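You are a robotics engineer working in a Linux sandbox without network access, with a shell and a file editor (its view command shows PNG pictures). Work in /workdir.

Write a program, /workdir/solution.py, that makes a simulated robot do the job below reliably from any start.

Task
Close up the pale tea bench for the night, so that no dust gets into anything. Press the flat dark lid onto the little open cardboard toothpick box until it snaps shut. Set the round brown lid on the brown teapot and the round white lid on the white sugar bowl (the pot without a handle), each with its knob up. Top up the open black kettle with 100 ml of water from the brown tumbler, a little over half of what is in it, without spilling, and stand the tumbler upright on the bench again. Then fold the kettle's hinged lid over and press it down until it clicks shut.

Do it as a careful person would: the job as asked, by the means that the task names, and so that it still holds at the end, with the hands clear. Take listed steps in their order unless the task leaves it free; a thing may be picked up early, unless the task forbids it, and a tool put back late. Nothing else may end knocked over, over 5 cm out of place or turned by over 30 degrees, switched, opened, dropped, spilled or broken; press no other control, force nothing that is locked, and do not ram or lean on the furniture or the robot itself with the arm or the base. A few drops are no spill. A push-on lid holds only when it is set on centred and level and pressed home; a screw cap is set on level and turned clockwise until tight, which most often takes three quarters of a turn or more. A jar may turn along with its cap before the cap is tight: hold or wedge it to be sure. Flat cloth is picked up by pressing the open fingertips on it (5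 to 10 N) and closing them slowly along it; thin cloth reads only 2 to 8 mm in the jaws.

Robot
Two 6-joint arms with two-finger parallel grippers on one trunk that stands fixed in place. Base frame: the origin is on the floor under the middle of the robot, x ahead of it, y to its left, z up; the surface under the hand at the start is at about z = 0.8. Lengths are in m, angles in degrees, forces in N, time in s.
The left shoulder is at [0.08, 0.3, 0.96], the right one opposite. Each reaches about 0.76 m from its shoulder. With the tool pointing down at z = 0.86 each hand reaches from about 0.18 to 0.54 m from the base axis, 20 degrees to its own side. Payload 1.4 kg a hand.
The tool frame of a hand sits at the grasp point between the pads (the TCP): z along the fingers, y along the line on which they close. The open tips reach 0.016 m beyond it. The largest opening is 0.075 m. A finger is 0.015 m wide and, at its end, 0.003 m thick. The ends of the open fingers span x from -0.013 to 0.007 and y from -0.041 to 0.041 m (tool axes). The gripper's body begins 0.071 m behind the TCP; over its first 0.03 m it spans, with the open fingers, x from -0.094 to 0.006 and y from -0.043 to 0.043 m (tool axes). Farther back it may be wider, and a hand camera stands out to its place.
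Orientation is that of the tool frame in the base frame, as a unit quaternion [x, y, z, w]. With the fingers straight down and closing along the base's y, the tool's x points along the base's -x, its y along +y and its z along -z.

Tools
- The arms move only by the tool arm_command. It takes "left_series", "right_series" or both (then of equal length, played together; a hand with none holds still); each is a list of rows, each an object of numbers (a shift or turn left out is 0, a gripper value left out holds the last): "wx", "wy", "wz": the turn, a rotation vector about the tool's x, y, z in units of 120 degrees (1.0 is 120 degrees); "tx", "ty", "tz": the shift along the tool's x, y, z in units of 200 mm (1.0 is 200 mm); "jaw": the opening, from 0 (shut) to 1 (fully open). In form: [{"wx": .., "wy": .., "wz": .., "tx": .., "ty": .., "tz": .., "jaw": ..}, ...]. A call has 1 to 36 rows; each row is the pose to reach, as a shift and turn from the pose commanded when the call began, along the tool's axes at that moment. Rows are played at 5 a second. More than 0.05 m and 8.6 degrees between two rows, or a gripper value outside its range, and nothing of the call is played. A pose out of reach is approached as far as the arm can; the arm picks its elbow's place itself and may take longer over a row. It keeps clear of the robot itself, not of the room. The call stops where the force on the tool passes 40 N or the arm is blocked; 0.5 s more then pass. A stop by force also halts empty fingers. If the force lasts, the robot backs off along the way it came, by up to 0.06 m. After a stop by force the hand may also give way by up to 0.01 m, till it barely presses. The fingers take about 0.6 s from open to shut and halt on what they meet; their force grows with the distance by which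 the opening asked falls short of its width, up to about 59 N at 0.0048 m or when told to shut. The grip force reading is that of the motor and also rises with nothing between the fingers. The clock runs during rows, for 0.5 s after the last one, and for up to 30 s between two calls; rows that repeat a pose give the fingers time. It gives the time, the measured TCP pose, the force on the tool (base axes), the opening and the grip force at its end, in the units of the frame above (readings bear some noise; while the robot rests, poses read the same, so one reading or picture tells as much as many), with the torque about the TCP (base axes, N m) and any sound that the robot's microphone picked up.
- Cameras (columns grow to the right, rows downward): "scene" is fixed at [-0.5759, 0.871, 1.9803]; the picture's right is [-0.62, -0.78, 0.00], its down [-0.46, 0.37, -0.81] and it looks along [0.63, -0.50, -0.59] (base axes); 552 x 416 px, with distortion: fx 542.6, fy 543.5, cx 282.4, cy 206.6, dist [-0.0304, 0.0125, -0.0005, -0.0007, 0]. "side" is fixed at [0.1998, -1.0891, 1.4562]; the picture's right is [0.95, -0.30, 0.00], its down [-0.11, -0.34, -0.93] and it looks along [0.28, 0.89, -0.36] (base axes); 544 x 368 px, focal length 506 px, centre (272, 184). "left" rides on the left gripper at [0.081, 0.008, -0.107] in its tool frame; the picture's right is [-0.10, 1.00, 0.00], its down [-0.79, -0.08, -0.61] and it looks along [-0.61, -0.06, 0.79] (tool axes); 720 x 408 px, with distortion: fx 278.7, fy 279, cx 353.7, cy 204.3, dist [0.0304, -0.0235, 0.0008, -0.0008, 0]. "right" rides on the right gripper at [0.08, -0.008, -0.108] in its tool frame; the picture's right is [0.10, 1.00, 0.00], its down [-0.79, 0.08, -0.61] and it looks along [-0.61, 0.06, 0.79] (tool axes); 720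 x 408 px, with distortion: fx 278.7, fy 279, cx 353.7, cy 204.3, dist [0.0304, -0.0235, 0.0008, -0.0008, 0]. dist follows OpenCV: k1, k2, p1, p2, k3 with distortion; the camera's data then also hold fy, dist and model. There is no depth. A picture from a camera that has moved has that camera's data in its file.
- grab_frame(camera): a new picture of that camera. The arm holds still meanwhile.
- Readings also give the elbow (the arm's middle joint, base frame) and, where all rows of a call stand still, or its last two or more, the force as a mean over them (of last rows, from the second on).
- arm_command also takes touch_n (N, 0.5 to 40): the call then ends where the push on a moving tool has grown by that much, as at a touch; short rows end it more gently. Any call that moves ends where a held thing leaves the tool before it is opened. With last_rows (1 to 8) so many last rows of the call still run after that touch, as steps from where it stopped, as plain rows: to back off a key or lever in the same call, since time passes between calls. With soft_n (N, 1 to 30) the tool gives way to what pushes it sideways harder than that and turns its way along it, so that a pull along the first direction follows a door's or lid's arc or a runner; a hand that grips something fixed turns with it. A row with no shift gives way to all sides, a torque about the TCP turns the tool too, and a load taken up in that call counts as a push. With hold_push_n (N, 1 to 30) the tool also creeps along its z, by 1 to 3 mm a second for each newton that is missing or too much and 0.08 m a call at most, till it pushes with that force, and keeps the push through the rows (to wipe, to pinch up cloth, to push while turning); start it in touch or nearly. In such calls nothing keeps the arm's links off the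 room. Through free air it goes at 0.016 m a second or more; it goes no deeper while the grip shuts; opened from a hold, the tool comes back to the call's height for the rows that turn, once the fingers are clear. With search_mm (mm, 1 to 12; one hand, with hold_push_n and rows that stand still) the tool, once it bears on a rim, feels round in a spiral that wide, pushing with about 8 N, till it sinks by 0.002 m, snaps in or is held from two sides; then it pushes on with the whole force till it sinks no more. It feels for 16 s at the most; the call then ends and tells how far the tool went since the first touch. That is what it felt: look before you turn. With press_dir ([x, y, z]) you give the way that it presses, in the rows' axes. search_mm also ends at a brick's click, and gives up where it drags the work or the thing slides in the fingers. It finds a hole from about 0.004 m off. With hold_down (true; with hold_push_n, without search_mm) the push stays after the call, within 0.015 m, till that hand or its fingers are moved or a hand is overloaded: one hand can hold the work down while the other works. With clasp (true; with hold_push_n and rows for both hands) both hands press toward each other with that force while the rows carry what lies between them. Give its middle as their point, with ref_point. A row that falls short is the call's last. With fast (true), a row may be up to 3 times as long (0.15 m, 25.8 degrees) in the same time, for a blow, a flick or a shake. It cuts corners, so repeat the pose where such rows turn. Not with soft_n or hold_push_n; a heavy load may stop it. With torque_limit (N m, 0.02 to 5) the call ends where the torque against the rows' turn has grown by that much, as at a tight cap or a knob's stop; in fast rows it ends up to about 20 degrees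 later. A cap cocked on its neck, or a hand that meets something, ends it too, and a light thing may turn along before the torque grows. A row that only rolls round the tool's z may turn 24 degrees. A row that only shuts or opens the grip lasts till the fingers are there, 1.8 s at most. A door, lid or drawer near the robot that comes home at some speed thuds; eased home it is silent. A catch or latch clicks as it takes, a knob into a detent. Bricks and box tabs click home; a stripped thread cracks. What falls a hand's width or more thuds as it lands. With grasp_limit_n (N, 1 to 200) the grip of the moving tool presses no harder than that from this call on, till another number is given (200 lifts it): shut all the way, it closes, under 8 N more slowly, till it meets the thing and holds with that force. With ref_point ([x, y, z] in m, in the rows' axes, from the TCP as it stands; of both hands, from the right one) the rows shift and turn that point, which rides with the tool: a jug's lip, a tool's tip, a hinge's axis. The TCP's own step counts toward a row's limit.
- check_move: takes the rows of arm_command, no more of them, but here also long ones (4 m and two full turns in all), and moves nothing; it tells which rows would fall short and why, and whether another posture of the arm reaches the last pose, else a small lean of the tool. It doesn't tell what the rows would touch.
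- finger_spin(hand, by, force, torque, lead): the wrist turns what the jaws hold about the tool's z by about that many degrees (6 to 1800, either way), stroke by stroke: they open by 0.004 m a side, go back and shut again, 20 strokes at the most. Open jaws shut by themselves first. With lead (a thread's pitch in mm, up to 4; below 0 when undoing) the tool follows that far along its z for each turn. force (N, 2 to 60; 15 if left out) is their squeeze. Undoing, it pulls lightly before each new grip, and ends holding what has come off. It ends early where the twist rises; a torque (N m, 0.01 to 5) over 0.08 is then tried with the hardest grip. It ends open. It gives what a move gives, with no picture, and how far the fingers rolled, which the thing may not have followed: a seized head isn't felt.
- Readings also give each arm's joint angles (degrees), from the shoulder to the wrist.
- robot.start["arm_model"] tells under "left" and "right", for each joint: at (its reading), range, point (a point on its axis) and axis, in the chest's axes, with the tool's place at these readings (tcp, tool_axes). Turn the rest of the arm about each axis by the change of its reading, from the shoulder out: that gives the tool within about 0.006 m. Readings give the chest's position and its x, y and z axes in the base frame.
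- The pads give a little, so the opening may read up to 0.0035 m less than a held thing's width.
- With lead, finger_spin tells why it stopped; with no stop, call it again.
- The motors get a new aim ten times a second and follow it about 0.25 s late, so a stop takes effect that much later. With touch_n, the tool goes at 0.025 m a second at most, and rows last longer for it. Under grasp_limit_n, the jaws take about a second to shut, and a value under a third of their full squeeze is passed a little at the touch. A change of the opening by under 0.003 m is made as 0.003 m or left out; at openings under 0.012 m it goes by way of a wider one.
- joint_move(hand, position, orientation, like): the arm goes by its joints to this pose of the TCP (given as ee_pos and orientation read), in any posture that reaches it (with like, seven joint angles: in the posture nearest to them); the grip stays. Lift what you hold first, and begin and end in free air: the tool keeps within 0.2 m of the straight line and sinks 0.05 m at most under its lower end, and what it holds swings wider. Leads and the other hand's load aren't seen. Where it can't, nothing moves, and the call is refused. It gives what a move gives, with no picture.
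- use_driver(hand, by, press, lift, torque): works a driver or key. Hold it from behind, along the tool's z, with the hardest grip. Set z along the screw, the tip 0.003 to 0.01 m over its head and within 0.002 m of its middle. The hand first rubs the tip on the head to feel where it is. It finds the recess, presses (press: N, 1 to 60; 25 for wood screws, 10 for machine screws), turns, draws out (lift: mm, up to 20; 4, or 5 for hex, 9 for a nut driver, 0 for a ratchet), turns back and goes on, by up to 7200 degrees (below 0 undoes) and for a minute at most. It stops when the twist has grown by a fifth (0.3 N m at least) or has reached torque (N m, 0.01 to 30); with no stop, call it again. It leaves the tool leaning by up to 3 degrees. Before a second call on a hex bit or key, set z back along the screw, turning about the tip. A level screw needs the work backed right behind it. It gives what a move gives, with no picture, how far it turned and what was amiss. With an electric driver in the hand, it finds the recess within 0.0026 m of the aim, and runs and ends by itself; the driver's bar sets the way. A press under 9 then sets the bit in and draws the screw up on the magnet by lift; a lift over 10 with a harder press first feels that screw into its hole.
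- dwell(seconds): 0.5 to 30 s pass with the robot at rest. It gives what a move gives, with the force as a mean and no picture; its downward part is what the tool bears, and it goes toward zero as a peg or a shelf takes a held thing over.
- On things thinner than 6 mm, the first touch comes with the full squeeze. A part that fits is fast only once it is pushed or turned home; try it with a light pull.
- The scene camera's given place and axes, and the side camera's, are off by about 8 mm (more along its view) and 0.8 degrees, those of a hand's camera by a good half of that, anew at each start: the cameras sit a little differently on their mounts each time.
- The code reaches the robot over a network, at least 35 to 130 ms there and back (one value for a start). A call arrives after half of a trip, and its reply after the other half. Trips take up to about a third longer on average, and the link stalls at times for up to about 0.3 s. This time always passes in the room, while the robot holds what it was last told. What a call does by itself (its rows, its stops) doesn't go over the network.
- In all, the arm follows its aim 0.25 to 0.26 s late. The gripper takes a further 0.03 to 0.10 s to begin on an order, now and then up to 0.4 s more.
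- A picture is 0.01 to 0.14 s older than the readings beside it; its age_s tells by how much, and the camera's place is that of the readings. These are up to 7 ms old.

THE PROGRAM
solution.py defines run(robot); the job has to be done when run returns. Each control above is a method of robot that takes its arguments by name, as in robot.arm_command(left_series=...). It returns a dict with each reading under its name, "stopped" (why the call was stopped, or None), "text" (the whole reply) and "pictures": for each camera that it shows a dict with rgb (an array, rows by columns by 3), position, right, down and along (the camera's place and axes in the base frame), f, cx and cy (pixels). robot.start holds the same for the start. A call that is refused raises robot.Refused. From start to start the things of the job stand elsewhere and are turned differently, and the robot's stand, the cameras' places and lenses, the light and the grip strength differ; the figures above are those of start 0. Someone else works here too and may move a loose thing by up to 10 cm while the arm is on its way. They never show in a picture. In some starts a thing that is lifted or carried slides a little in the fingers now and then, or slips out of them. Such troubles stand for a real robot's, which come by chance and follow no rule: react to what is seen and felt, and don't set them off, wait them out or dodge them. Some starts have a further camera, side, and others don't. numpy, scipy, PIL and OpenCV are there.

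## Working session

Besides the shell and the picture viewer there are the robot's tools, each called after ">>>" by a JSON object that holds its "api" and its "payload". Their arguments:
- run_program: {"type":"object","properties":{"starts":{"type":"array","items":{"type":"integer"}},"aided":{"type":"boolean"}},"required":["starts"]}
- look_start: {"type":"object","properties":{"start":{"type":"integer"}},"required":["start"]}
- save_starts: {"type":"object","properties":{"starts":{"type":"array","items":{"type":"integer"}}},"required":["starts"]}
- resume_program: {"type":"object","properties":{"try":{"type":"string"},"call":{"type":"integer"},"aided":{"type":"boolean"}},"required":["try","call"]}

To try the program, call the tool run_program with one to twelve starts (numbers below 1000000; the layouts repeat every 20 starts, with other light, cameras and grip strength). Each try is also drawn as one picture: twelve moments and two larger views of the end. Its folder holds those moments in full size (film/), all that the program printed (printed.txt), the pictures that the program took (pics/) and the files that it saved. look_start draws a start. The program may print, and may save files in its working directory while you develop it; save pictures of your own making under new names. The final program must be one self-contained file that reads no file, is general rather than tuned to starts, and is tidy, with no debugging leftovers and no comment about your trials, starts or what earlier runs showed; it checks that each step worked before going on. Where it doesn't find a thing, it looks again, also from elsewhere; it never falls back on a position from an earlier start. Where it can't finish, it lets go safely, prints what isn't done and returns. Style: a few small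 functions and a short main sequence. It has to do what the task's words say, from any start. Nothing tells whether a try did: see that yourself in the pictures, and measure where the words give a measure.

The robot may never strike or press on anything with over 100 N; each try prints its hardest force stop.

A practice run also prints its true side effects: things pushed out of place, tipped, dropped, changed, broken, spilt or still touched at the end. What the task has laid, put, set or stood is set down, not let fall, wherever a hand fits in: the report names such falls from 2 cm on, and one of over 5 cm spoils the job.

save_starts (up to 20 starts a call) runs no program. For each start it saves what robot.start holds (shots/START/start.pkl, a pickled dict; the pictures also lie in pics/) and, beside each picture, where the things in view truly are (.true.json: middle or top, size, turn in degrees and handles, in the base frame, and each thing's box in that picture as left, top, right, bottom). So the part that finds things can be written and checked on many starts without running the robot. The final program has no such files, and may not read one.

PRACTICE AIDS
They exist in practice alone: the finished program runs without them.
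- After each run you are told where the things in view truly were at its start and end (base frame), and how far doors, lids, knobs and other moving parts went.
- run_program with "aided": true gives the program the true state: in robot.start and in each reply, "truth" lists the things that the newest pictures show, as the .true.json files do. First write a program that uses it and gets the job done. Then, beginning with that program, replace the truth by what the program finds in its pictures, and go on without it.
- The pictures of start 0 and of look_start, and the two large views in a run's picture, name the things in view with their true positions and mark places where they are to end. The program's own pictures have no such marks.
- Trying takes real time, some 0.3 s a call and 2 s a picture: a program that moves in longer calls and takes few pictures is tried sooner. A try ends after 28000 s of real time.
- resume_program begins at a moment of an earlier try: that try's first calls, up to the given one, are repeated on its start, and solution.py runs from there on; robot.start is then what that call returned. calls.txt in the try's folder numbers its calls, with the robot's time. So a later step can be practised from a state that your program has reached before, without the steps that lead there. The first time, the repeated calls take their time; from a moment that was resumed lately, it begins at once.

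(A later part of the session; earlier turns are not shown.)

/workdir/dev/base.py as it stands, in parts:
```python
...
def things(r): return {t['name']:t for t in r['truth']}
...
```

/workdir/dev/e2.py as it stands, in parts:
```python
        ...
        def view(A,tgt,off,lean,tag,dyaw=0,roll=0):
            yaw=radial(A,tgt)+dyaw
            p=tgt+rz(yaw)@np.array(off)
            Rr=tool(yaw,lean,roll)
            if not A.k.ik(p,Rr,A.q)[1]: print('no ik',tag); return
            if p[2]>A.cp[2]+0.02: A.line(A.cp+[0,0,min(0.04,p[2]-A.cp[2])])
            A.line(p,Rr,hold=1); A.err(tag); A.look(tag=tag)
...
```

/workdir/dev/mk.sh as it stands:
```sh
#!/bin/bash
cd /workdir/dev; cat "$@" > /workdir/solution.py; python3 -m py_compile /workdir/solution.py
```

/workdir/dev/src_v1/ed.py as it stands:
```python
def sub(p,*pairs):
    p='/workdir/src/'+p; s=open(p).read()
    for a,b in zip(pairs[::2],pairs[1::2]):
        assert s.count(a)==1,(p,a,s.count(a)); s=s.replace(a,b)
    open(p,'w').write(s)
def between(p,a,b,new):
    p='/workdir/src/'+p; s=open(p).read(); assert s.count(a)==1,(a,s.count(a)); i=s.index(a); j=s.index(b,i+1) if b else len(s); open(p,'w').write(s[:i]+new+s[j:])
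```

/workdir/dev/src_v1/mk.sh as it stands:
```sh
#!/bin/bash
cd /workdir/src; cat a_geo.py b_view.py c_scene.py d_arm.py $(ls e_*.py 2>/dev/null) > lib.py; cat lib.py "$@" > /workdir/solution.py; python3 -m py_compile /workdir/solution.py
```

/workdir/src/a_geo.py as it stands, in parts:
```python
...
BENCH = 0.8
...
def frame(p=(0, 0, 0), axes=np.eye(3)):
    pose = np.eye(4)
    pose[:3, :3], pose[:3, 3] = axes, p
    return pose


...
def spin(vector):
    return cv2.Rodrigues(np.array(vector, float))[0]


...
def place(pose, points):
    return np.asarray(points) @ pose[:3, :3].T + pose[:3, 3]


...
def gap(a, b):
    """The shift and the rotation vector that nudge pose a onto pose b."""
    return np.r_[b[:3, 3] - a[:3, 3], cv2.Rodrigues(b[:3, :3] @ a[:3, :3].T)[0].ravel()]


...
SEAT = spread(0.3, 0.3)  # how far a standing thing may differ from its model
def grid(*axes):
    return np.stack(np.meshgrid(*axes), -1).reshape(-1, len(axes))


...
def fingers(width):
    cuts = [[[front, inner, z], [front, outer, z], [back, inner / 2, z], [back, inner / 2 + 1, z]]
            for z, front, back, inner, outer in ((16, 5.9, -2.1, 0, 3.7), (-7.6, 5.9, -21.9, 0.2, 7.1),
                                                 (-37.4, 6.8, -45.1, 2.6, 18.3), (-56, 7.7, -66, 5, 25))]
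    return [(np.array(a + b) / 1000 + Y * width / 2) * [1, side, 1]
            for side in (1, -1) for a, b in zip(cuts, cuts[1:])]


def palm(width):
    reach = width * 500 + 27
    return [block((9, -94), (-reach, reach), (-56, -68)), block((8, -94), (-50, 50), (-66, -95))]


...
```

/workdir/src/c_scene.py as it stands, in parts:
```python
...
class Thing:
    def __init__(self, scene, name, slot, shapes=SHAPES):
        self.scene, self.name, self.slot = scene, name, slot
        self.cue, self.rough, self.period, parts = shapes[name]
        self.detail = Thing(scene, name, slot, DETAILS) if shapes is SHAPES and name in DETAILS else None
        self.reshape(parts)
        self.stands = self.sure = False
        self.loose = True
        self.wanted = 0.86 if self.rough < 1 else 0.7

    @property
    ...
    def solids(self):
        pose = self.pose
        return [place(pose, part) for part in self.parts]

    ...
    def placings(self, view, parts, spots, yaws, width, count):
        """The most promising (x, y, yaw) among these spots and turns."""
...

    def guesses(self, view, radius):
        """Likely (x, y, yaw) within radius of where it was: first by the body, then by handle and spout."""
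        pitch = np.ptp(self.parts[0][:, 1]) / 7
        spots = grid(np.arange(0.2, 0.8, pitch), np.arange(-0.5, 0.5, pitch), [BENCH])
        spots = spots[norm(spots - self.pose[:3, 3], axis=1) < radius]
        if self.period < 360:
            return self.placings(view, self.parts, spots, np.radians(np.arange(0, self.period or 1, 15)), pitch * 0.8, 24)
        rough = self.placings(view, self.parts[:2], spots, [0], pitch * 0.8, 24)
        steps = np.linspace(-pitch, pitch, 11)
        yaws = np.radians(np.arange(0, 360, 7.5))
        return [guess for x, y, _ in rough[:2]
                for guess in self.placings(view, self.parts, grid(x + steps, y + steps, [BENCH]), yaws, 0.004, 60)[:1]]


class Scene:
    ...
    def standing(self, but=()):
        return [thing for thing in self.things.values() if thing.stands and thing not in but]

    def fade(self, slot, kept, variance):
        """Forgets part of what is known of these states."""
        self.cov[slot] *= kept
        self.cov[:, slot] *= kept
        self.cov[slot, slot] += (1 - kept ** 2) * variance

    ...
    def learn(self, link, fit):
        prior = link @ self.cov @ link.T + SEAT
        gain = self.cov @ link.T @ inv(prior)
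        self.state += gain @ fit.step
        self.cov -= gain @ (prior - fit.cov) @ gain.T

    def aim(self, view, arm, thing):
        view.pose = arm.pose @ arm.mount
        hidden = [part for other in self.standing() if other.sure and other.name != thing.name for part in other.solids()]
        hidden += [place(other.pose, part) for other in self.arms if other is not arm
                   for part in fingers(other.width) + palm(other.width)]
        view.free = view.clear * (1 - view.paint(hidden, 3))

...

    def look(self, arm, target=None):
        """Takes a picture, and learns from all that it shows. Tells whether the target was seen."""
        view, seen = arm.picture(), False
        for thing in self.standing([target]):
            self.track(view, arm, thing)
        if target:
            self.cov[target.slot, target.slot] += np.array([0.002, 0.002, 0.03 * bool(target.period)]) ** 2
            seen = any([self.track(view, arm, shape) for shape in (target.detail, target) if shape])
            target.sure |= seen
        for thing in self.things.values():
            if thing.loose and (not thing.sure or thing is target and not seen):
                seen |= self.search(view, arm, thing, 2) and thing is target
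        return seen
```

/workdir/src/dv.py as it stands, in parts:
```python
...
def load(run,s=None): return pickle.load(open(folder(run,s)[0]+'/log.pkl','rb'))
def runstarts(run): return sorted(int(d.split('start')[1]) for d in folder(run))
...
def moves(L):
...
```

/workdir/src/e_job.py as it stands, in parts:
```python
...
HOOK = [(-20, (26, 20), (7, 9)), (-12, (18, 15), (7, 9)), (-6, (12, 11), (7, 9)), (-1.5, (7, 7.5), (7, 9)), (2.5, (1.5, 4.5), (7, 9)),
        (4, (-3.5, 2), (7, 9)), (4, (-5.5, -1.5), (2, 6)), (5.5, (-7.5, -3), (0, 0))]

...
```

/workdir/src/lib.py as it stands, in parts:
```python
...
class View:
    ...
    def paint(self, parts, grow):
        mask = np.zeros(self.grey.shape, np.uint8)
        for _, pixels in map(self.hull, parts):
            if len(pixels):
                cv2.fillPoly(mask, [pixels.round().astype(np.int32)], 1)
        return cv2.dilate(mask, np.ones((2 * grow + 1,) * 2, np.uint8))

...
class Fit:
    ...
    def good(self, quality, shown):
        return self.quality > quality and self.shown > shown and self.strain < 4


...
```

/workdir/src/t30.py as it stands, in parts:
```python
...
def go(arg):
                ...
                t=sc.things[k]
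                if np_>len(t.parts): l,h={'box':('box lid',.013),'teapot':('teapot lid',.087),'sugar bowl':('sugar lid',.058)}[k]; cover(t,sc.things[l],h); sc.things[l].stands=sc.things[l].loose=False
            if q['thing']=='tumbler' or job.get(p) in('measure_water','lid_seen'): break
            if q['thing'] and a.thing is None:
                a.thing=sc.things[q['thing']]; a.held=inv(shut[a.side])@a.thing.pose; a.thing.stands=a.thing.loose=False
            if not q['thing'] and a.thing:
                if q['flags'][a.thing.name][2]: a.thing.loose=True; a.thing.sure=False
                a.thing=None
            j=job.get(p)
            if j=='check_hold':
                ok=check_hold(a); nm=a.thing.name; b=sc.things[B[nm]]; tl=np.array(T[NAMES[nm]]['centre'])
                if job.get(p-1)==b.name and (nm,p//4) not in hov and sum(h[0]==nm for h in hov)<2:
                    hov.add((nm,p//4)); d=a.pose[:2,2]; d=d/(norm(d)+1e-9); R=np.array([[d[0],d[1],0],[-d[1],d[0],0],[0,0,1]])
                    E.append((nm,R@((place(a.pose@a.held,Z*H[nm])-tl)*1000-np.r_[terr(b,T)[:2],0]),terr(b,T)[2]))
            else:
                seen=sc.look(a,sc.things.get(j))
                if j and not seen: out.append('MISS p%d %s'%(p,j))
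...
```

View /workdir/view/a.png

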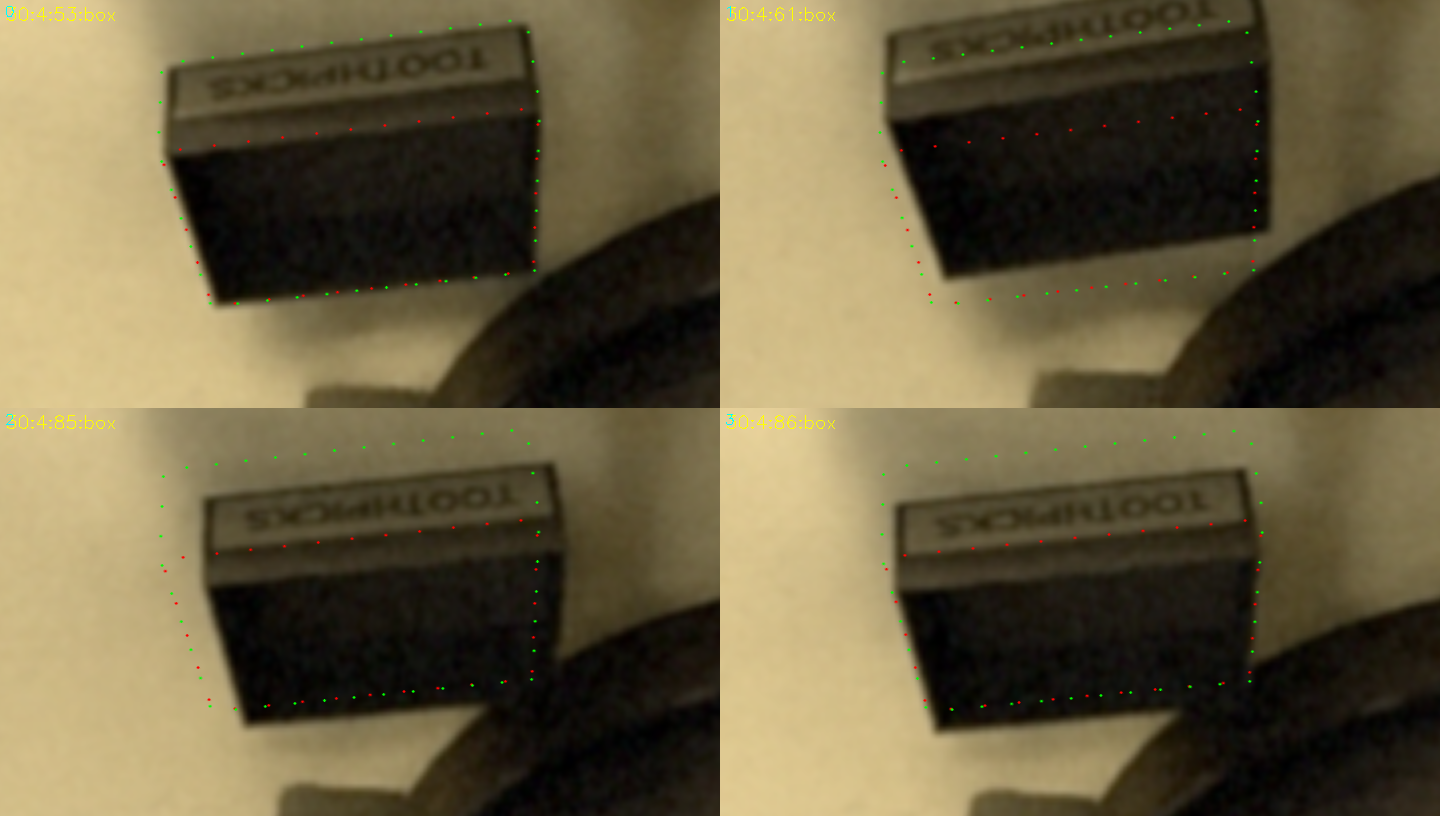

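```bash
cd /workdir/src; export OMP_NUM_THREADS=1; cat > /tmp/p.py <<'EOF'
from ed import *
between('c_scene.py','    def aim(','    def look(','''    def aim(self, view, arm, *things):
        """Blinds the view to all but these things."""
        view.pose, names = arm.pose @ arm.mount, [thing.name for thing in things]
        hidden = [part for other in self.standing() if other.sure and other.name not in names for part in other.solids()]
        hidden += [place(other.pose, part) for other in self.arms if other is not arm
                   for part in fingers(other.width) + palm(other.width)]
        view.free = view.clear * (1 - view.paint(hidden, 3))

    def track(self, view, arm, thing):
        """Looks for a thing where it should be; doubts that place if it shows clearly and is empty."""
        self.aim(view, arm, thing)
        link = self.link(arm, thing, thing.pose[:3, 3])
        prior = link @ self.cov @ link.T + SEAT
        steps = np.linspace(-1, 1, 17) * max(0.012, 2.5 * np.sqrt(prior[0, 0] + prior[1, 1]))
        here = self.state[thing.slot]
        guesses = thing.placings(view, thing.parts, grid(here[0] + steps, here[1] + steps, [BENCH]), here[2:], 0.003, 40)
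        fit = max((thing.fit(view, thing.pose, prior, start=np.r_[guess[:2] - here[:2], 0, 0, 0, 0]) for guess in [here] + guesses[:1]),
                  key=lambda fit: fit.quality)
        if fit.good(thing.kept, 0.4):
            self.learn(link, fit)
            thing.sure = True
            return True
        thing.sure &= not (fit.shown > 0.7 and (fit.quality < thing.kept - 0.14 or fit.strain > 4))
        return False

    def search(self, view, arm, thing):
        """Looks for a thing all over the bench. The box and its lid look alike: a place goes to the one that fits it better."""
        twins = [other for other in self.things.values() if other is not thing and other.loose and other.period == thing.period == 180]
        self.aim(view, arm, thing, *twins)
        loose = np.array([0.03, 0.03, 0.3 if thing.period else 1e-3]) ** 2
        tries = []
        for guess in thing.guesses(view):
            pose = frame((*guess[:2], BENCH), spin(Z * guess[2]))
            link = self.link(arm, thing, pose[:3, 3])
            prior = link[:, arm.slot] @ self.cov[np.ix_(arm.slot, arm.slot)] @ link[:, arm.slot].T + SEAT
            prior[[0, 1, 5], [0, 1, 5]] += loose
            fits = (shape.fit(view, pose, prior, reaches=(10, 8, 6, 5, 4, 3, 3, 3)) for shape in [thing] + twins)
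            fit = next(fits)
            if fit.good(thing.wanted, 0.55 if thing.period == 360 else 0.7) and all(fit.quality > rival.quality + 0.04 for rival in fits):
                tries.append((fit.quality, guess, link, fit))
        if tries:
            _, self.state[thing.slot], link, fit = max(tries, key=lambda entry: entry[0])
            self.fade(thing.slot, 0, loose)
            self.learn(link, fit)
            thing.sure = thing.stands = True
            for twin in twins:
                if norm(gap(twin.pose, thing.pose)[:3]) < 0.03:
                    twin.sure = twin.stands = False
        return bool(tries)

''')
sub('c_scene.py','self.search(view, arm, thing, 2)','self.search(view, arm, thing)',
'''    def guesses(self, view, radius):
        """Likely (x, y, yaw) within radius of where it was: first by the body, then by handle and spout."""''','''    def guesses(self, view):
        """Likely (x, y, yaw) on the bench: first by the body, then by handle and spout."""''',
'''        spots = spots[norm(spots - self.pose[:3, 3], axis=1) < radius]
''','',
'''        self.wanted = 0.86 if self.rough < 1 else 0.7
''','''        self.wanted = 0.86 if self.rough < 1 else 0.7  # the share of its outline that must show to find it,
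        self.kept = 0.55 if name == "sugar lid" else 0.62  # and to keep it in sight
''')
sub('e_job.py','(4, (-5.5, -1.5), (2, 6)), (5.5, (-7.5, -3), (0, 0))]','(4, (-5.5, -2.5), (2, 6)), (5.5, (-7.5, -5), (0, 0))]')
EOF
PYTHONPATH=. python3 /tmp/p.py; sed -i 's/j=job.get(p)$/j=job.get(p)/' t30.py; ./mk.sh; time python3 t30.py 21 24 25 26 30
```

```text
21:2 12112113 err6 6 b[ 1.6 -2.5  0.9] t[-0.1 -0.2  0.1] s[2.1 1.3 0.1]
24:3 23122213 err6 8 
24:4 12412131 err6 2 b[-0.   1.  -0.1] b[ 0.   0.2 -0.1] t[ 0.7  0.2 -1.1] s[-0.5  0.7  0.4]
24:5 12111113 err6 5 b[-0.   0.3  0.2] t[ 0.7 -0.2 -0.1] s[ 1.3  2.4 -0.8] s[ 1.6  1.9 -0.3]
24:6 11113114 err6 3 b[-0.9  0.5  0.9] t[0.8 1.3 0.2] s[ 0.7 -0.1  0.4] s[5.2 1.  8.9]
25:4 12412131 err6 3 b[-1.2  0.6 -0.8] b[-0.2  0.1 -0. ]
25:5 12111213 err6 7 
26:2 12112113 err6 5 b[ 0.6  0.3 -0.8] b[ 0.6  0.3 -0.7]
26:5 22111213 err6 3 b[-0.3  0.7  0.2] b[-0. -0.  0.]
26:7 12111113 err6 3 b[-0.4  0.6  0.2] b[-0.2  0.9  0.2]
30:4 12412131 err6 2 
30:5 12111113 err6 5 b[-0.   0.8 -0.1] b[-0.4  0.5  0.9]
30:7 13111113 err6 3 MISS p22 box b[-0.5  0.7 -0. ] b[ 0.1  1.  -0.2]
box lid 17 mean [-0.1  0.4  0.  -0.2] sd [0.6 0.8 0.5 0.4]
teapot lid 4 mean [ 0.5  0.3 -0.2  0. ] sd [0.4 0.6 0.5 0. ]
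sugar lid 6 mean [1.7 1.2 1.5 0. ] sd [1.8 0.8 3.4 0. ]
real	0m47.337s
user	1m32.157s
sys	0m0.670s
```

```bash
cd /workdir/src; export OMP_NUM_THREADS=1; grep -v "survey$" ../runs/024_start6/notes.txt | sed -n 14,34p | cut -c1-130;  grep -v "survey$" ../runs/024_start5/notes.txt | sed -n 17,42p | cut -c1-130
```

```text
78 t125 p14 lower -1.5 [-0.1  0.6 -1.4  0.  -0.2  0.1] [-12.8  -0.9  -2.4]
81 t130 p14 let_go
86 t149 p15 confirm sugar lid True [459.8  16.1]
89 t152 p16 confirm sugar lid True [459.8  16.1]
96 t161 p16 close_on right sugar lid w18.6 lean51 [-0.3  0.2 -1.1 -0.2 -0.   0. ]
101 t168 p17 confirm sugar bowl True [699.5 -71.5]
102 t168 p18 check_hold True [ 0.1  1.  -0.3  0.  -0.2 -0.2]
114 t181 p18 lower 6.8 [ 1.2  0.7  6.9  0.3 -0.4 -0.2] [-13.1  -5.1  -0.8]
117 t184 p19 confirm sugar bowl True [698.  -70.6]
118 t184 p20 check_hold True [ 0.1 -0.  -0.2  0.2  0.4 -0.3]
131 t196 p20 lower 3.2 [ 1.4 -0.1  3.3  0.1 -0.6 -0.1] [10.7  4.5 -0.3]
134 t201 p20 let_go
138 t216 p21 measure_water 181.1
142 t226 p22 confirm tumbler True [629.8 331.4]
145 t229 p23 confirm tumbler True [630.  331.5]
148 t234 p23 close_on left tumbler w65.4 lean70 [ 0.8  0.5  1.8 -0.1 -0.4 -0.2]
155 t250 p25 check_hold True [ 0.   0.  -0.1 -0.   0.  -0. ]
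159 t256 p26 check_hold True [ 0.  -0.1 -0.   0.   0.  -0. ]
163 t259 p27 check_hold True [ 0.  0. -0. -0.  0.  0.]
173 t278 p27 pour 65 73.9
175 t281 p28 check_hold True [ 0.1  0.1 -0.1 -0.   0.1 -0. ]
89 t151 p16 confirm sugar lid False [416.9 -56.1]
95 t169 p17 confirm sugar lid True [417.2 -55.9]
98 t172 p18 confirm sugar lid True [416.9 -56.2]
103 t180 p18 close_on right sugar lid w18.6 lean40 [ 1.6  0.7  0.6  0.1 -0.2 -0.1]
108 t186 p19 confirm sugar bowl True [580.9 -71.9]
109 t186 p20 check_hold False [0. 0. 0. 0. 0. 0.]
112 t190 p22 check_hold True [-0.6 -0.2  0.2  0.3 -0.5 -0.2]
112 t190 p22 inspect
115 t195 p23 confirm sugar bowl True [580.6 -72. ]
116 t195 p24 check_hold False [0. 0. 0. 0. 0. 0.]
126 t204 p24 lower 6.5 [ 0.7  0.9  6.5  0.1 -0.2  0. ] [-0.4  0.1  2. ]
130 t208 p25 confirm sugar bowl True [580.3 -71.9]
131 t208 p26 check_hold False [0. 0. 0. 0. 0. 0.]
134 t212 p28 check_hold True [-0.1  0.   0.2  0.1 -0.1 -0.1]
134 t212 p28 inspect
137 t217 p29 confirm sugar bowl True [579.9 -72.1]
138 t217 p30 check_hold False [0. 0. 0. 0. 0. 0.]
147 t226 p30 lower -0.6 [ 1.8  0.9 -0.5  0.2 -0.6  0. ] [1.3 0.3 3.7]
150 t231 p30 let_go
154 t245 p31 measure_water 181.1
157 t254 p32 confirm tumbler True [582.7 281. ]
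160 t256 p33 confirm tumbler True [582.5 281.3]
163 t261 p33 close_on left tumbler w65.7 lean70 [ 1.3 -0.4  1.   0.  -0.1 -0.1]
167 t267 p34 pour TROUBLE the left arm was stopped: stopped in row 6 (left hand): the held thing left the tool; the commanded pose
179 t295 p37 measure_water 180.9
182 t304 p38 confirm tumbler True [580.5 278.8]
```

```bash
cd /workdir/src; export OMP_NUM_THREADS=1; python3 - <<'EOF'
from dv import *
import collections
C=collections.Counter()
for run in (21,24):
    for s in runstarts(run):
        for n,a,kw,q in moves(load(run,s)):
            for l in q['text'].splitlines():
                if l.startswith('heard'): C[l]+=1; print(run,s,n,l)
EOF
grep -h "pour \|measure_water" ../runs/02[14]_start*/notes.txt | cut -c1-80
```

```text
21 2 44 heard: snap
21 2 203 heard: click
24 3 562 heard: click
24 4 70 heard: snap
24 4 212 heard: click
24 5 48 heard: snap
24 5 244 heard: click
24 6 48 heard: snap
24 6 210 heard: click
140 t231 p23 measure_water 180.2
176 t294 p29 pour 50 74.0
193 t320 p32 measure_water 80.6
464 t839 p110 measure_water 179.9
480 t863 p113 pour TROUBLE the left arm was stopped: stopped in row 5 (left hand
492 t891 p116 measure_water 176.8
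525 t950 p122 pour 70 76.4
548 t978 p125 measure_water 58.6
146 t236 p24 measure_water 181.6
185 t308 p30 pour 50 73.8
202 t333 p33 measure_water 74.3
154 t245 p31 measure_water 181.1
167 t267 p34 pour TROUBLE the left arm was stopped: stopped in row 6 (left hand)
179 t295 p37 measure_water 180.9
214 t359 p43 pour 50 76.2
234 t387 p46 measure_water 64.6
138 t216 p21 measure_water 181.1
173 t278 p27 pour 65 73.9
193 t306 p30 measure_water 82.3
```

```bash
cd /workdir; wc -l src/*.py; cat src/mk.sh; ls runs | tail -20
```

```text
   156 src/a_geo.py
   160 src/b_view.py
   167 src/c_scene.py
   227 src/d_arm.py
    53 src/dv.py
   305 src/e_job.py
   225 src/e_pour.py
     7 src/ed.py
  1240 src/lib.py
    30 src/mv.py
     8 src/rel.py
    13 src/t0.py
     8 src/t1.py
     7 src/t10.py
     8 src/t11.py
    13 src/t12.py
    16 src/t13.py
    12 src/t14.py
    14 src/t15.py
    26 src/t16.py
    22 src/t17.py
    16 src/t18.py
     9 src/t19.py
    22 src/t2.py
     9 src/t20.py
    23 src/t21.py
    17 src/t22.py
    23 src/t23.py
    43 src/t24.py
    18 src/t25.py
    14 src/t26.py
    14 src/t27.py
    22 src/t28.py
    27 src/t29.py
    19 src/t3.py
    50 src/t30.py
    16 src/t31.py
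     6 src/t32.py
    12 src/t33.py
    20 src/t34.py
    28 src/t4.py
    27 src/t5.py
    17 src/t6.py
    17 src/t7.py
    12 src/t8.py
    16 src/t9.py
    52 src/tap.py
    12 src/tr.py
    11 src/x1.py
    23 src/x2.py
    30 src/x3.py
    30 src/x4.py
    40 src/x5.py
    17 src/x6.py
    31 src/x7.py
    21 src/x8.py
    20 src/x9.py
  3501 total
#!/bin/bash
cd /workdir/src; cat a_geo.py b_view.py c_scene.py d_arm.py $(ls e_*.py 2>/dev/null) > lib.py; cat lib.py "$@" > /workdir/solution.py; python3 -m py_compile /workdir/solution.py
021_start2
022_start2
023_start2
024_start3
024_start4
024_start5
024_start6
025_start4
025_start5
026_start2
026_start5
026_start7
027_start7
028_start16
028_start7
029_start12
029_start3
030_start4
030_start5
030_start7
```

```bash
cd /workdir/src; cat a_geo.py b_view.py
```

```text
"""Close up the tea bench: shut the toothpick box, lid both pots, top up the kettle and shut it.

Things are found by fitting their outlines in the hand cameras' pictures. The same fits tell how
far each hand truly lies from its readings. Poses are 4 x 4 matrices in the base frame.
"""
from contextlib import suppress
from itertools import islice

import cv2
import numpy as np
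from numpy.linalg import inv, norm
from scipy.linalg import block_diag
from scipy.spatial import ConvexHull
from scipy.spatial.transform import Rotation

BENCH = 0.8
JAW = 0.075
JOINTS = [0, 1, 3, 4, 5, 6]
GIVE = 1 / np.array([80, 80, 80, 25, 10, 10])  # radians that each joint yields per N m
FRICTION = np.radians([0.2, 0.6, 0.4, 0.3, 0.3, 0.25])  # how far each joint trails its command
LASH = np.radians(0.15)  # how far the first joint trails its motor
X, Y, Z = np.eye(3)
SWELL = float(__import__("os").environ.get("SWELL", 0.6))


class Trouble(Exception):
    """A step can't go on as planned."""


# ---------------------------------------------------------------- geometry

def frame(p=(0, 0, 0), axes=np.eye(3)):
    pose = np.eye(4)
    pose[:3, :3], pose[:3, 3] = axes, p
    return pose


def shift(x=0.0, y=0.0, z=0.0):
    return frame((x, y, z))


def spin(vector):
    return cv2.Rodrigues(np.array(vector, float))[0]


def turn(axis, degrees):
    return frame(axes=spin(axis * np.radians(degrees)))


def pointing(yaw, lean):
    """Tool axes with the fingers swung from straight down toward the heading yaw."""
    return turn(Z, yaw) @ turn(Y, 180 - lean)


def place(pose, points):
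    return np.asarray(points) @ pose[:3, :3].T + pose[:3, 3]


def nudge(pose, step):
    return frame(pose[:3, 3] + step[:3], spin(step[3:]) @ pose[:3, :3])


def gap(a, b):
    """The shift and the rotation vector that nudge pose a onto pose b."""
    return np.r_[b[:3, 3] - a[:3, 3], cv2.Rodrigues(b[:3, :3] @ a[:3, :3].T)[0].ravel()]


def tilt(pose):
    return np.degrees(np.arccos(np.clip(pose[2, 2], -1, 1)))


def spread(mm, degrees):
    return np.diag(np.r_[np.ones(3) * mm / 1000, np.ones(3) * np.radians(degrees)] ** 2)


PLAY = spread(1.5, 0.4)  # what joint offsets don't explain of a hand's error
SEAT = spread(0.3, 0.3)  # how far a standing thing may differ from its model


def grid(*axes):
    return np.stack(np.meshgrid(*axes), -1).reshape(-1, len(axes))


# ---------------------------------------------------------------- shapes: convex parts, given in mm

def lathe(*profile):
    a = np.linspace(0, 2 * np.pi, 40, endpoint=False)
    return np.vstack([np.c_[r * np.cos(a), r * np.sin(a), z + 0 * a] for r, z in profile]) / 1000


def block(x, y, z):
    return grid(x, y, z) / 1000


def tube(*knots):
    ball = lathe(*[(np.cos(a), np.sin(a)) for a in np.linspace(-1.57, 1.57, 5)])[::5]
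    balls = [np.array([x, 0, z]) / 1000 + r * ball for x, z, r in knots]
    return [np.vstack(pair) for pair in zip(balls, balls[1:])]


def fingers(width):
    cuts = [[[front, inner, z], [front, outer, z], [back, inner / 2, z], [back, inner / 2 + 1, z]]
            for z, front, back, inner, outer in ((16, 5.9, -2.1, 0, 3.7), (-7.6, 5.9, -21.9, 0.2, 7.1),
                                                 (-37.4, 6.8, -45.1, 2.6, 18.3), (-56, 7.7, -66, 5, 25))]
    return [(np.array(a + b) / 1000 + Y * width / 2) * [1, side, 1]
            for side in (1, -1) for a, b in zip(cuts, cuts[1:])]


def palm(width):
    reach = width * 500 + 27
    return [block((9, -94), (-reach, reach), (-56, -68)), block((8, -94), (-50, 50), (-66, -95))]


def hand_balls(width):
    """Balls (x, y, z, radius) that fill the gripper, its camera and the wrist."""
    half = width * 500
    sides = [(1, half + 2, 11, 5), (-4, half + 2, 0, 8), (-12, half + 3, -16, 14), (-18, half + 5, -38, 19),
             (-15, 27, -76, 25), (-45, 27, -76, 27), (-73, 27, -80, 25)]
    middle = [(83, 0, -111, 24), (35, 0, -135, 20), (-43, 0, -125, 42), (-43, 0, -175, 42), (-108, 0, -175, 45)]
    return np.vstack([sides, np.array(sides) * [1, -1, 1, 1], middle]) / 1000


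def hinge(angle):
    return shift(0.062, 0, 0.215) @ turn(Y, angle)


OPEN = 82
FLAP = np.maximum(lathe((50, -6), (55.5, -2), (55.5, 1.5), (45, 4.5), (25, 7.5)), [-0.047, -1, -1]) - X * 0.059
KNOB = lathe((5.5, 17), (11.3, 20.3), (11.5, 23.5), (8, 26.5)) - X * 0.0746
SHAPES = {  # name: colour cue, roughness of the model in mm, degrees after which it looks the same (0: round), parts
    "sugar lid": ("white", 0.3, 0, [lathe((38.7, 7.7), (38.7, 9.7), (24, 15.4), (8, 19.5)), lathe((32.3, 0), (32.3, 7.7)),
                                    lathe((5.3, 19), (5.3, 28)), lathe((6, 26.5), (9.3, 30), (9.3, 33), (6, 35.9))]),
    "teapot lid": ("red", 0.8, 0, [lathe((34, 6.4), (34, 7.9), (22, 14.4), (6, 19.4)), lathe((27.5, 0), (27.5, 7)),
                                   lathe((4.1, 19), (4.1, 25)), lathe((4, 24.4), (7.9, 27.4), (7.9, 29.4), (4.5, 32.4))]),
    "box lid": ("dark", 0.3, 180, [block((-31, 31), (-18.5, 18.5), (0, 8))]),
    "box": ("dark", 0.3, 180, [block((-30, 30), (-17.5, 17.5), (0, 20))]),
    "sugar bowl": ("white", 1.6, 0, [lathe((28.4, 0), (35.8, 11), (42.3, 24), (43.8, 34), (42.8, 42), (40, 51), (37.8, 58)),
                                     lathe((39.1, 60.5), (39.1, 64.4), (37.6, 65.9))]),
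    "teapot": ("red", 2.0, 0, [lathe((34.3, 0), (42, 13), (51.4, 30), (55.5, 46), (53.6, 62), (48.9, 78), (37.5, 90)),
                               lathe((34.5, 90), (34.5, 93.5))]),
    "tumbler": ("smoke", 1.6, 0, [lathe((26.3, 0), (28.1, 3), (29.9, 45), (31.7, 87), (33.5, 128.5), (33, 130))]),
    "kettle": ("dark", 2.0, 360, [lathe((78.5, 22), (69.5, 115), (58.5, 211.5)), lathe((87.8, 0), (89.6, 15.3), (87.5, 23.5))]
               + tube((60, 195, 11.3), (105, 195.5, 11.3), (121, 176, 11.3), (127, 85, 11.3), (112, 59, 11.3), (71, 56, 11.3))
               + tube((-50, 178, 17), (-75, 208, 5.3)) + [place(hinge(OPEN), FLAP)]),
}
DETAILS = {  # what is still seen of a thing from close by
    "box": ("dark", 0.3, 180, [block((-29.8, 29.8), (-17.3, 17.3), [20])]),
    "sugar bowl": ("dark", 0.3, 0, [lathe((35, 65.5))]),
    "teapot": ("dark", 0.3, 0, [lathe((31, 93.5))]),
    "kettle": ("dark", 1.0, 360, [place(hinge(OPEN), KNOB)]),
}
DROP = block(np.linspace(-900, 900, 61), np.linspace(-1175, -275, 31), [0])  # beyond the bench's front edge, in the kettle's frame
CLUTTER = {  # the teapot's handle and spout; the kettle's switch, and the towel, warmer and tray that stand beside it
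    "teapot": [lathe((102, 0), (102, 88))],
    "kettle": [block((25, 68), (-108, -55), (25, 52)), block((-290, -160), (-235, -85), (0, 20)),
               block((-760, -360), (-80, 250), (0, 380)), block((550, 970), (-240, 40), (0, 60))]}


# ---------------------------------------------------------------- pictures

class View:
    """An undistorted picture, its colour cues and the pose of its camera."""

    def __init__(self, picture):
        self.f, self.centre = picture["f"], np.array([picture["cx"], picture["cy"]])
        ideal = np.array([[self.f, 0, picture["cx"]], [0, self.f, picture["cy"]], [0, 0, 1]])
        lens = ideal.copy()
        lens[1, 1] = picture.get("fy", self.f)
        rows, columns = picture["rgb"].shape[:2]
        u, v = cv2.initUndistortRectifyMap(lens, np.array(picture.get("dist", [0] * 5), float), None, ideal,
                                           (columns, rows), cv2.CV_32FC1)
        self.rgb = cv2.remap(cv2.GaussianBlur(picture["rgb"].astype(np.float32), (0, 0), 0.6), u, v, cv2.INTER_LINEAR)
        self.free = ((u > 3) & (u < columns - 4) & (v > 3) & (v < rows - 4)).astype(np.float32)
        axes = np.array([picture["right"], picture["down"], picture["along"]]).T
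        self.pose = frame(picture["position"], Rotation.from_matrix(axes).as_matrix())
        self.grey = self.rgb[..., 1].copy()
        self.cues, self.dim = {"dark": -self.grey}, 0.08 * np.percentile(self.grey, 90)

    def bench_colour(self):
        spots = grid(np.linspace(0.35, 0.7, 40), np.linspace(-0.4, 0.45, 80), [BENCH])
        pixels = self.project(spots)
        colours = self.read(self.rgb, pixels[self.read(self.free, pixels) > 0.99]) + 1
        colours = colours[colours[:, 1] > np.percentile(colours[:, 1], 40)]
        unclipped = colours[:, 0] < max(250, np.percentile(colours[:, 0], 10) + 0.1)
        return np.median(colours[unclipped] / colours[unclipped, 1:2], 0)

    def set_cues(self, bench):
        """Cues that are nought on the bench, in light and shadow alike."""
        self.cues["red"] = (2.5 * (self.rgb[..., 0] / bench[0] - self.grey)).astype(np.float32)
        self.cues["white"] = (2.5 * (self.rgb[..., 2] / bench[2] - self.grey)).astype(np.float32)
        self.cues["smoke"], self.cues["water"] = self.cues["red"] - self.grey, self.cues["white"] / 2 - self.cues["red"]

    def local(self, points):
        return (points - self.pose[:3, 3]) @ self.pose[:3, :3]

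    def project(self, points):
        c = self.local(points)
        return np.where(c[..., 2:] > 0.01, self.f * c[..., :2] / np.maximum(c[..., 2:], 0.01) + self.centre, -999)

    def read(self, image, pixels):
        if not pixels.size:
            return np.zeros(pixels.shape[:-1] + image.shape[2:])
        table = pixels.reshape(len(pixels), -1, 2).astype(np.float32)
        return cv2.remap(image, table, None, cv2.INTER_LINEAR).reshape(pixels.shape[:-1] + image.shape[2:])

    def hull(self, points):
        points = points[self.local(points)[:, 2] > 0.01]
        pixels = self.project(points)
        corners = cv2.convexHull(pixels.astype(np.float32), returnPoints=False).ravel() if len(points) > 2 else []
        return points[corners], pixels[corners]

    def paint(self, parts, grow):
        mask = np.zeros(self.grey.shape, np.uint8)
        for _, pixels in map(self.hull, parts):
            if len(pixels):
                cv2.fillPoly(mask, [pixels.round().astype(np.int32)], 1)
        return cv2.dilate(mask, np.ones((2 * grow + 1,) * 2, np.uint8))

    def outline(self, parts, count=120):
        """Points on the silhouette, as dense as count round the first part, and its normals in the picture."""
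        hulls = [(points, pixels, np.roll(pixels, -1, 0) - pixels) for points, pixels in map(self.hull, parts) if len(points) > 2]
        if not hulls:
            return np.zeros((0, 3)), np.zeros((0, 2))
        pitch = max(1.5, norm(hulls[0][2], axis=1).sum() / count)
        outward = [sides[:, ::-1] * [1, -1] / (norm(sides, axis=1)[:, None] + 1e-9) for _, _, sides in hulls]
        spots, normals = [], []
        for k, (points, pixels, sides) in enumerate(hulls):
            way = np.r_[0, np.cumsum(norm(sides, axis=1))]
            i, share = np.divmod(np.interp(np.arange(pitch / 2, way[-1], pitch), way, np.arange(len(way))), 1)
            i = i.astype(int) % len(points)
            j = (i + 1) % len(points)
            beside = pixels[i] + sides[i] * share[:, None] + 1.5 * outward[k][i]
            keep = np.ones(len(i), bool)
            for other in set(range(len(hulls))) - {k}:
                keep &= ((hulls[other][1] * outward[other]).sum(1) - beside @ outward[other].T).min(1) < 0
            depth = self.local(points)[:, 2]
            share = share * depth[i] / (share * depth[i] + (1 - share) * depth[j])
            spots.append((points[i] + (points[j] - points[i]) * share[:, None])[keep])
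            normals.append(outward[k][i][keep])
        return np.vstack(spots), np.vstack(normals)

    def contrast(self, pixels, normals, cue, width):
        """How well each of several placings of an outline parts the cue from its surroundings."""
        inner, outer = pixels - width * normals, pixels + width * normals
        step = self.read(self.cues[cue], inner) - self.read(self.cues[cue], outer)
        light = self.read(self.grey, inner) + self.read(self.grey, outer) + 2 * self.dim
        return ((np.clip(step / light / 0.2, -0.5, 1) - 0.3) * self.read(self.free, pixels)).sum(-1)

    def edges(self, pixels, normals, cue, reach):
        """The offset along each normal to the clearest edge within reach, and its strength."""
        offsets = np.arange(-reach - 1.5, reach + 1.6, 0.5)
        lines = pixels[:, None] + normals[:, None] * offsets[:, None]
        along = (normals[:, ::-1] * [1, -1])[:, None]
        values = sum(self.read(self.cues[cue], lines + k * along) for k in (-1, 0, 1)) / 3
        grey = self.read(self.grey, lines)
        steps = values[:, :-4] - values[:, 4:]
        left, middle, right, offsets = steps[:, :-2], steps[:, 1:-1], steps[:, 2:], offsets[3:-3]
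        strength = middle / ((grey[:, 1:-5] + grey[:, 5:-1]) / 2 + self.dim) * ((middle >= left) & (middle > right))
        best = np.arange(len(pixels)), (strength * (1 - 0.4 * (offsets / reach) ** 2)).argmax(1)
        peak = 0.25 * (left - right)[best] / np.minimum((left - 2 * middle + right)[best], -1e-6)
        return offsets[best[1]] + np.clip(peak, -0.5, 0.5), strength[best]

    def slopes(self, points, normals, pivot):
        """Pixels that each outline point moves outward for a nudge about the pivot."""
        c = self.local(points)
        push = np.c_[normals, -(normals * c[:, :2]).sum(1) / c[:, 2]] * self.f / c[:, 2:] @ self.pose[:3, :3].T
        return np.c_[push, np.cross(points - pivot, push)]


class Fit:
    """The pose near a guess at which the parts' outline lies on the picture's edges. Blur may swell or
    shrink the outline by some part of a pixel."""

    def __init__(self, view, parts, cue, rough, guess, prior, start=np.zeros(6), reaches=(6, 5, 4, 3, 3, 3), swell=SWELL):
        self.step, self.cov, self.pose = start, prior, guess
        self.quality = self.shown = self.strain = 0.0
        known = block_diag(inv(prior), swell ** -2)
        for reach in reaches:
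            pose = nudge(guess, self.step)
            points, normals = view.outline([place(pose, part) for part in parts])
            free = view.read(view.free, view.project(points)) > 0.99
            if free.sum() < 12:
                self.quality = self.shown = 0.0
                return
            points, normals = points[free], normals[free]
            offsets, strength = view.edges(view.project(points), normals, cue, reach)
            slopes, found = np.c_[view.slopes(points, normals, pose[:3, 3]), np.ones(len(points))], strength > 0.1
            slack = np.hypot(0.7, rough / 1000 * norm(slopes[:, :3], axis=1))
            wanted, miss = offsets + slopes[:, :6] @ self.step, offsets
            for _ in range(4):
                weighed = slopes.T * found / (1 + (miss / (0.3 * reach)) ** 2) / (2 * slack) ** 2
                cov = inv(known + weighed @ slopes)
                best = cov @ weighed @ wanted
                miss = wanted - slopes @ best
            self.step, self.cov = best[:6], cov[:6, :6]
            self.swell = best[6]
            self.quality, self.shown = np.mean(found / (1 + (miss / slack) ** 4)), free.mean()
        self.pose = nudge(guess, self.step)
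        self.strain = np.sqrt(self.step @ inv(prior) @ self.step)

    def good(self, quality, shown):
        return self.quality > quality and self.shown > shown and self.strain < 4


def camera_mount(view, tool, width):
    """Where the camera truly sits in the tool frame, from the outline of the fingertips."""
    view.pose = inv(tool) @ view.pose
    parts = fingers(width)
    view.free = view.free * (1 - view.paint(palm(width) + [part for part in parts if part[:, 2].max() < -0.03], 0))
    points, normals = view.outline(parts)
    steps = grid(*[np.linspace(-0.012, 0.012, 17)] * 2, [-0.005, 0, 0.005]) @ view.pose[:3, :3].T
    best = steps[view.contrast(view.project(points + steps[:, None]), normals, "dark", 3).argmax()]
    prior = spread(4, 0.3)
    centred = [part - view.pose[:3, 3] for part in parts]
    fit = Fit(view, centred, "dark", 0.2, frame(view.pose[:3, 3]), prior, np.r_[best, 0, 0, 0], (8, 6, 4, 3, 2, 2), float(__import__('os').environ.get('FSWELL', 0.01)))
    return frame(view.pose[:3, 3]) @ inv(fit.pose) @ view.pose
```

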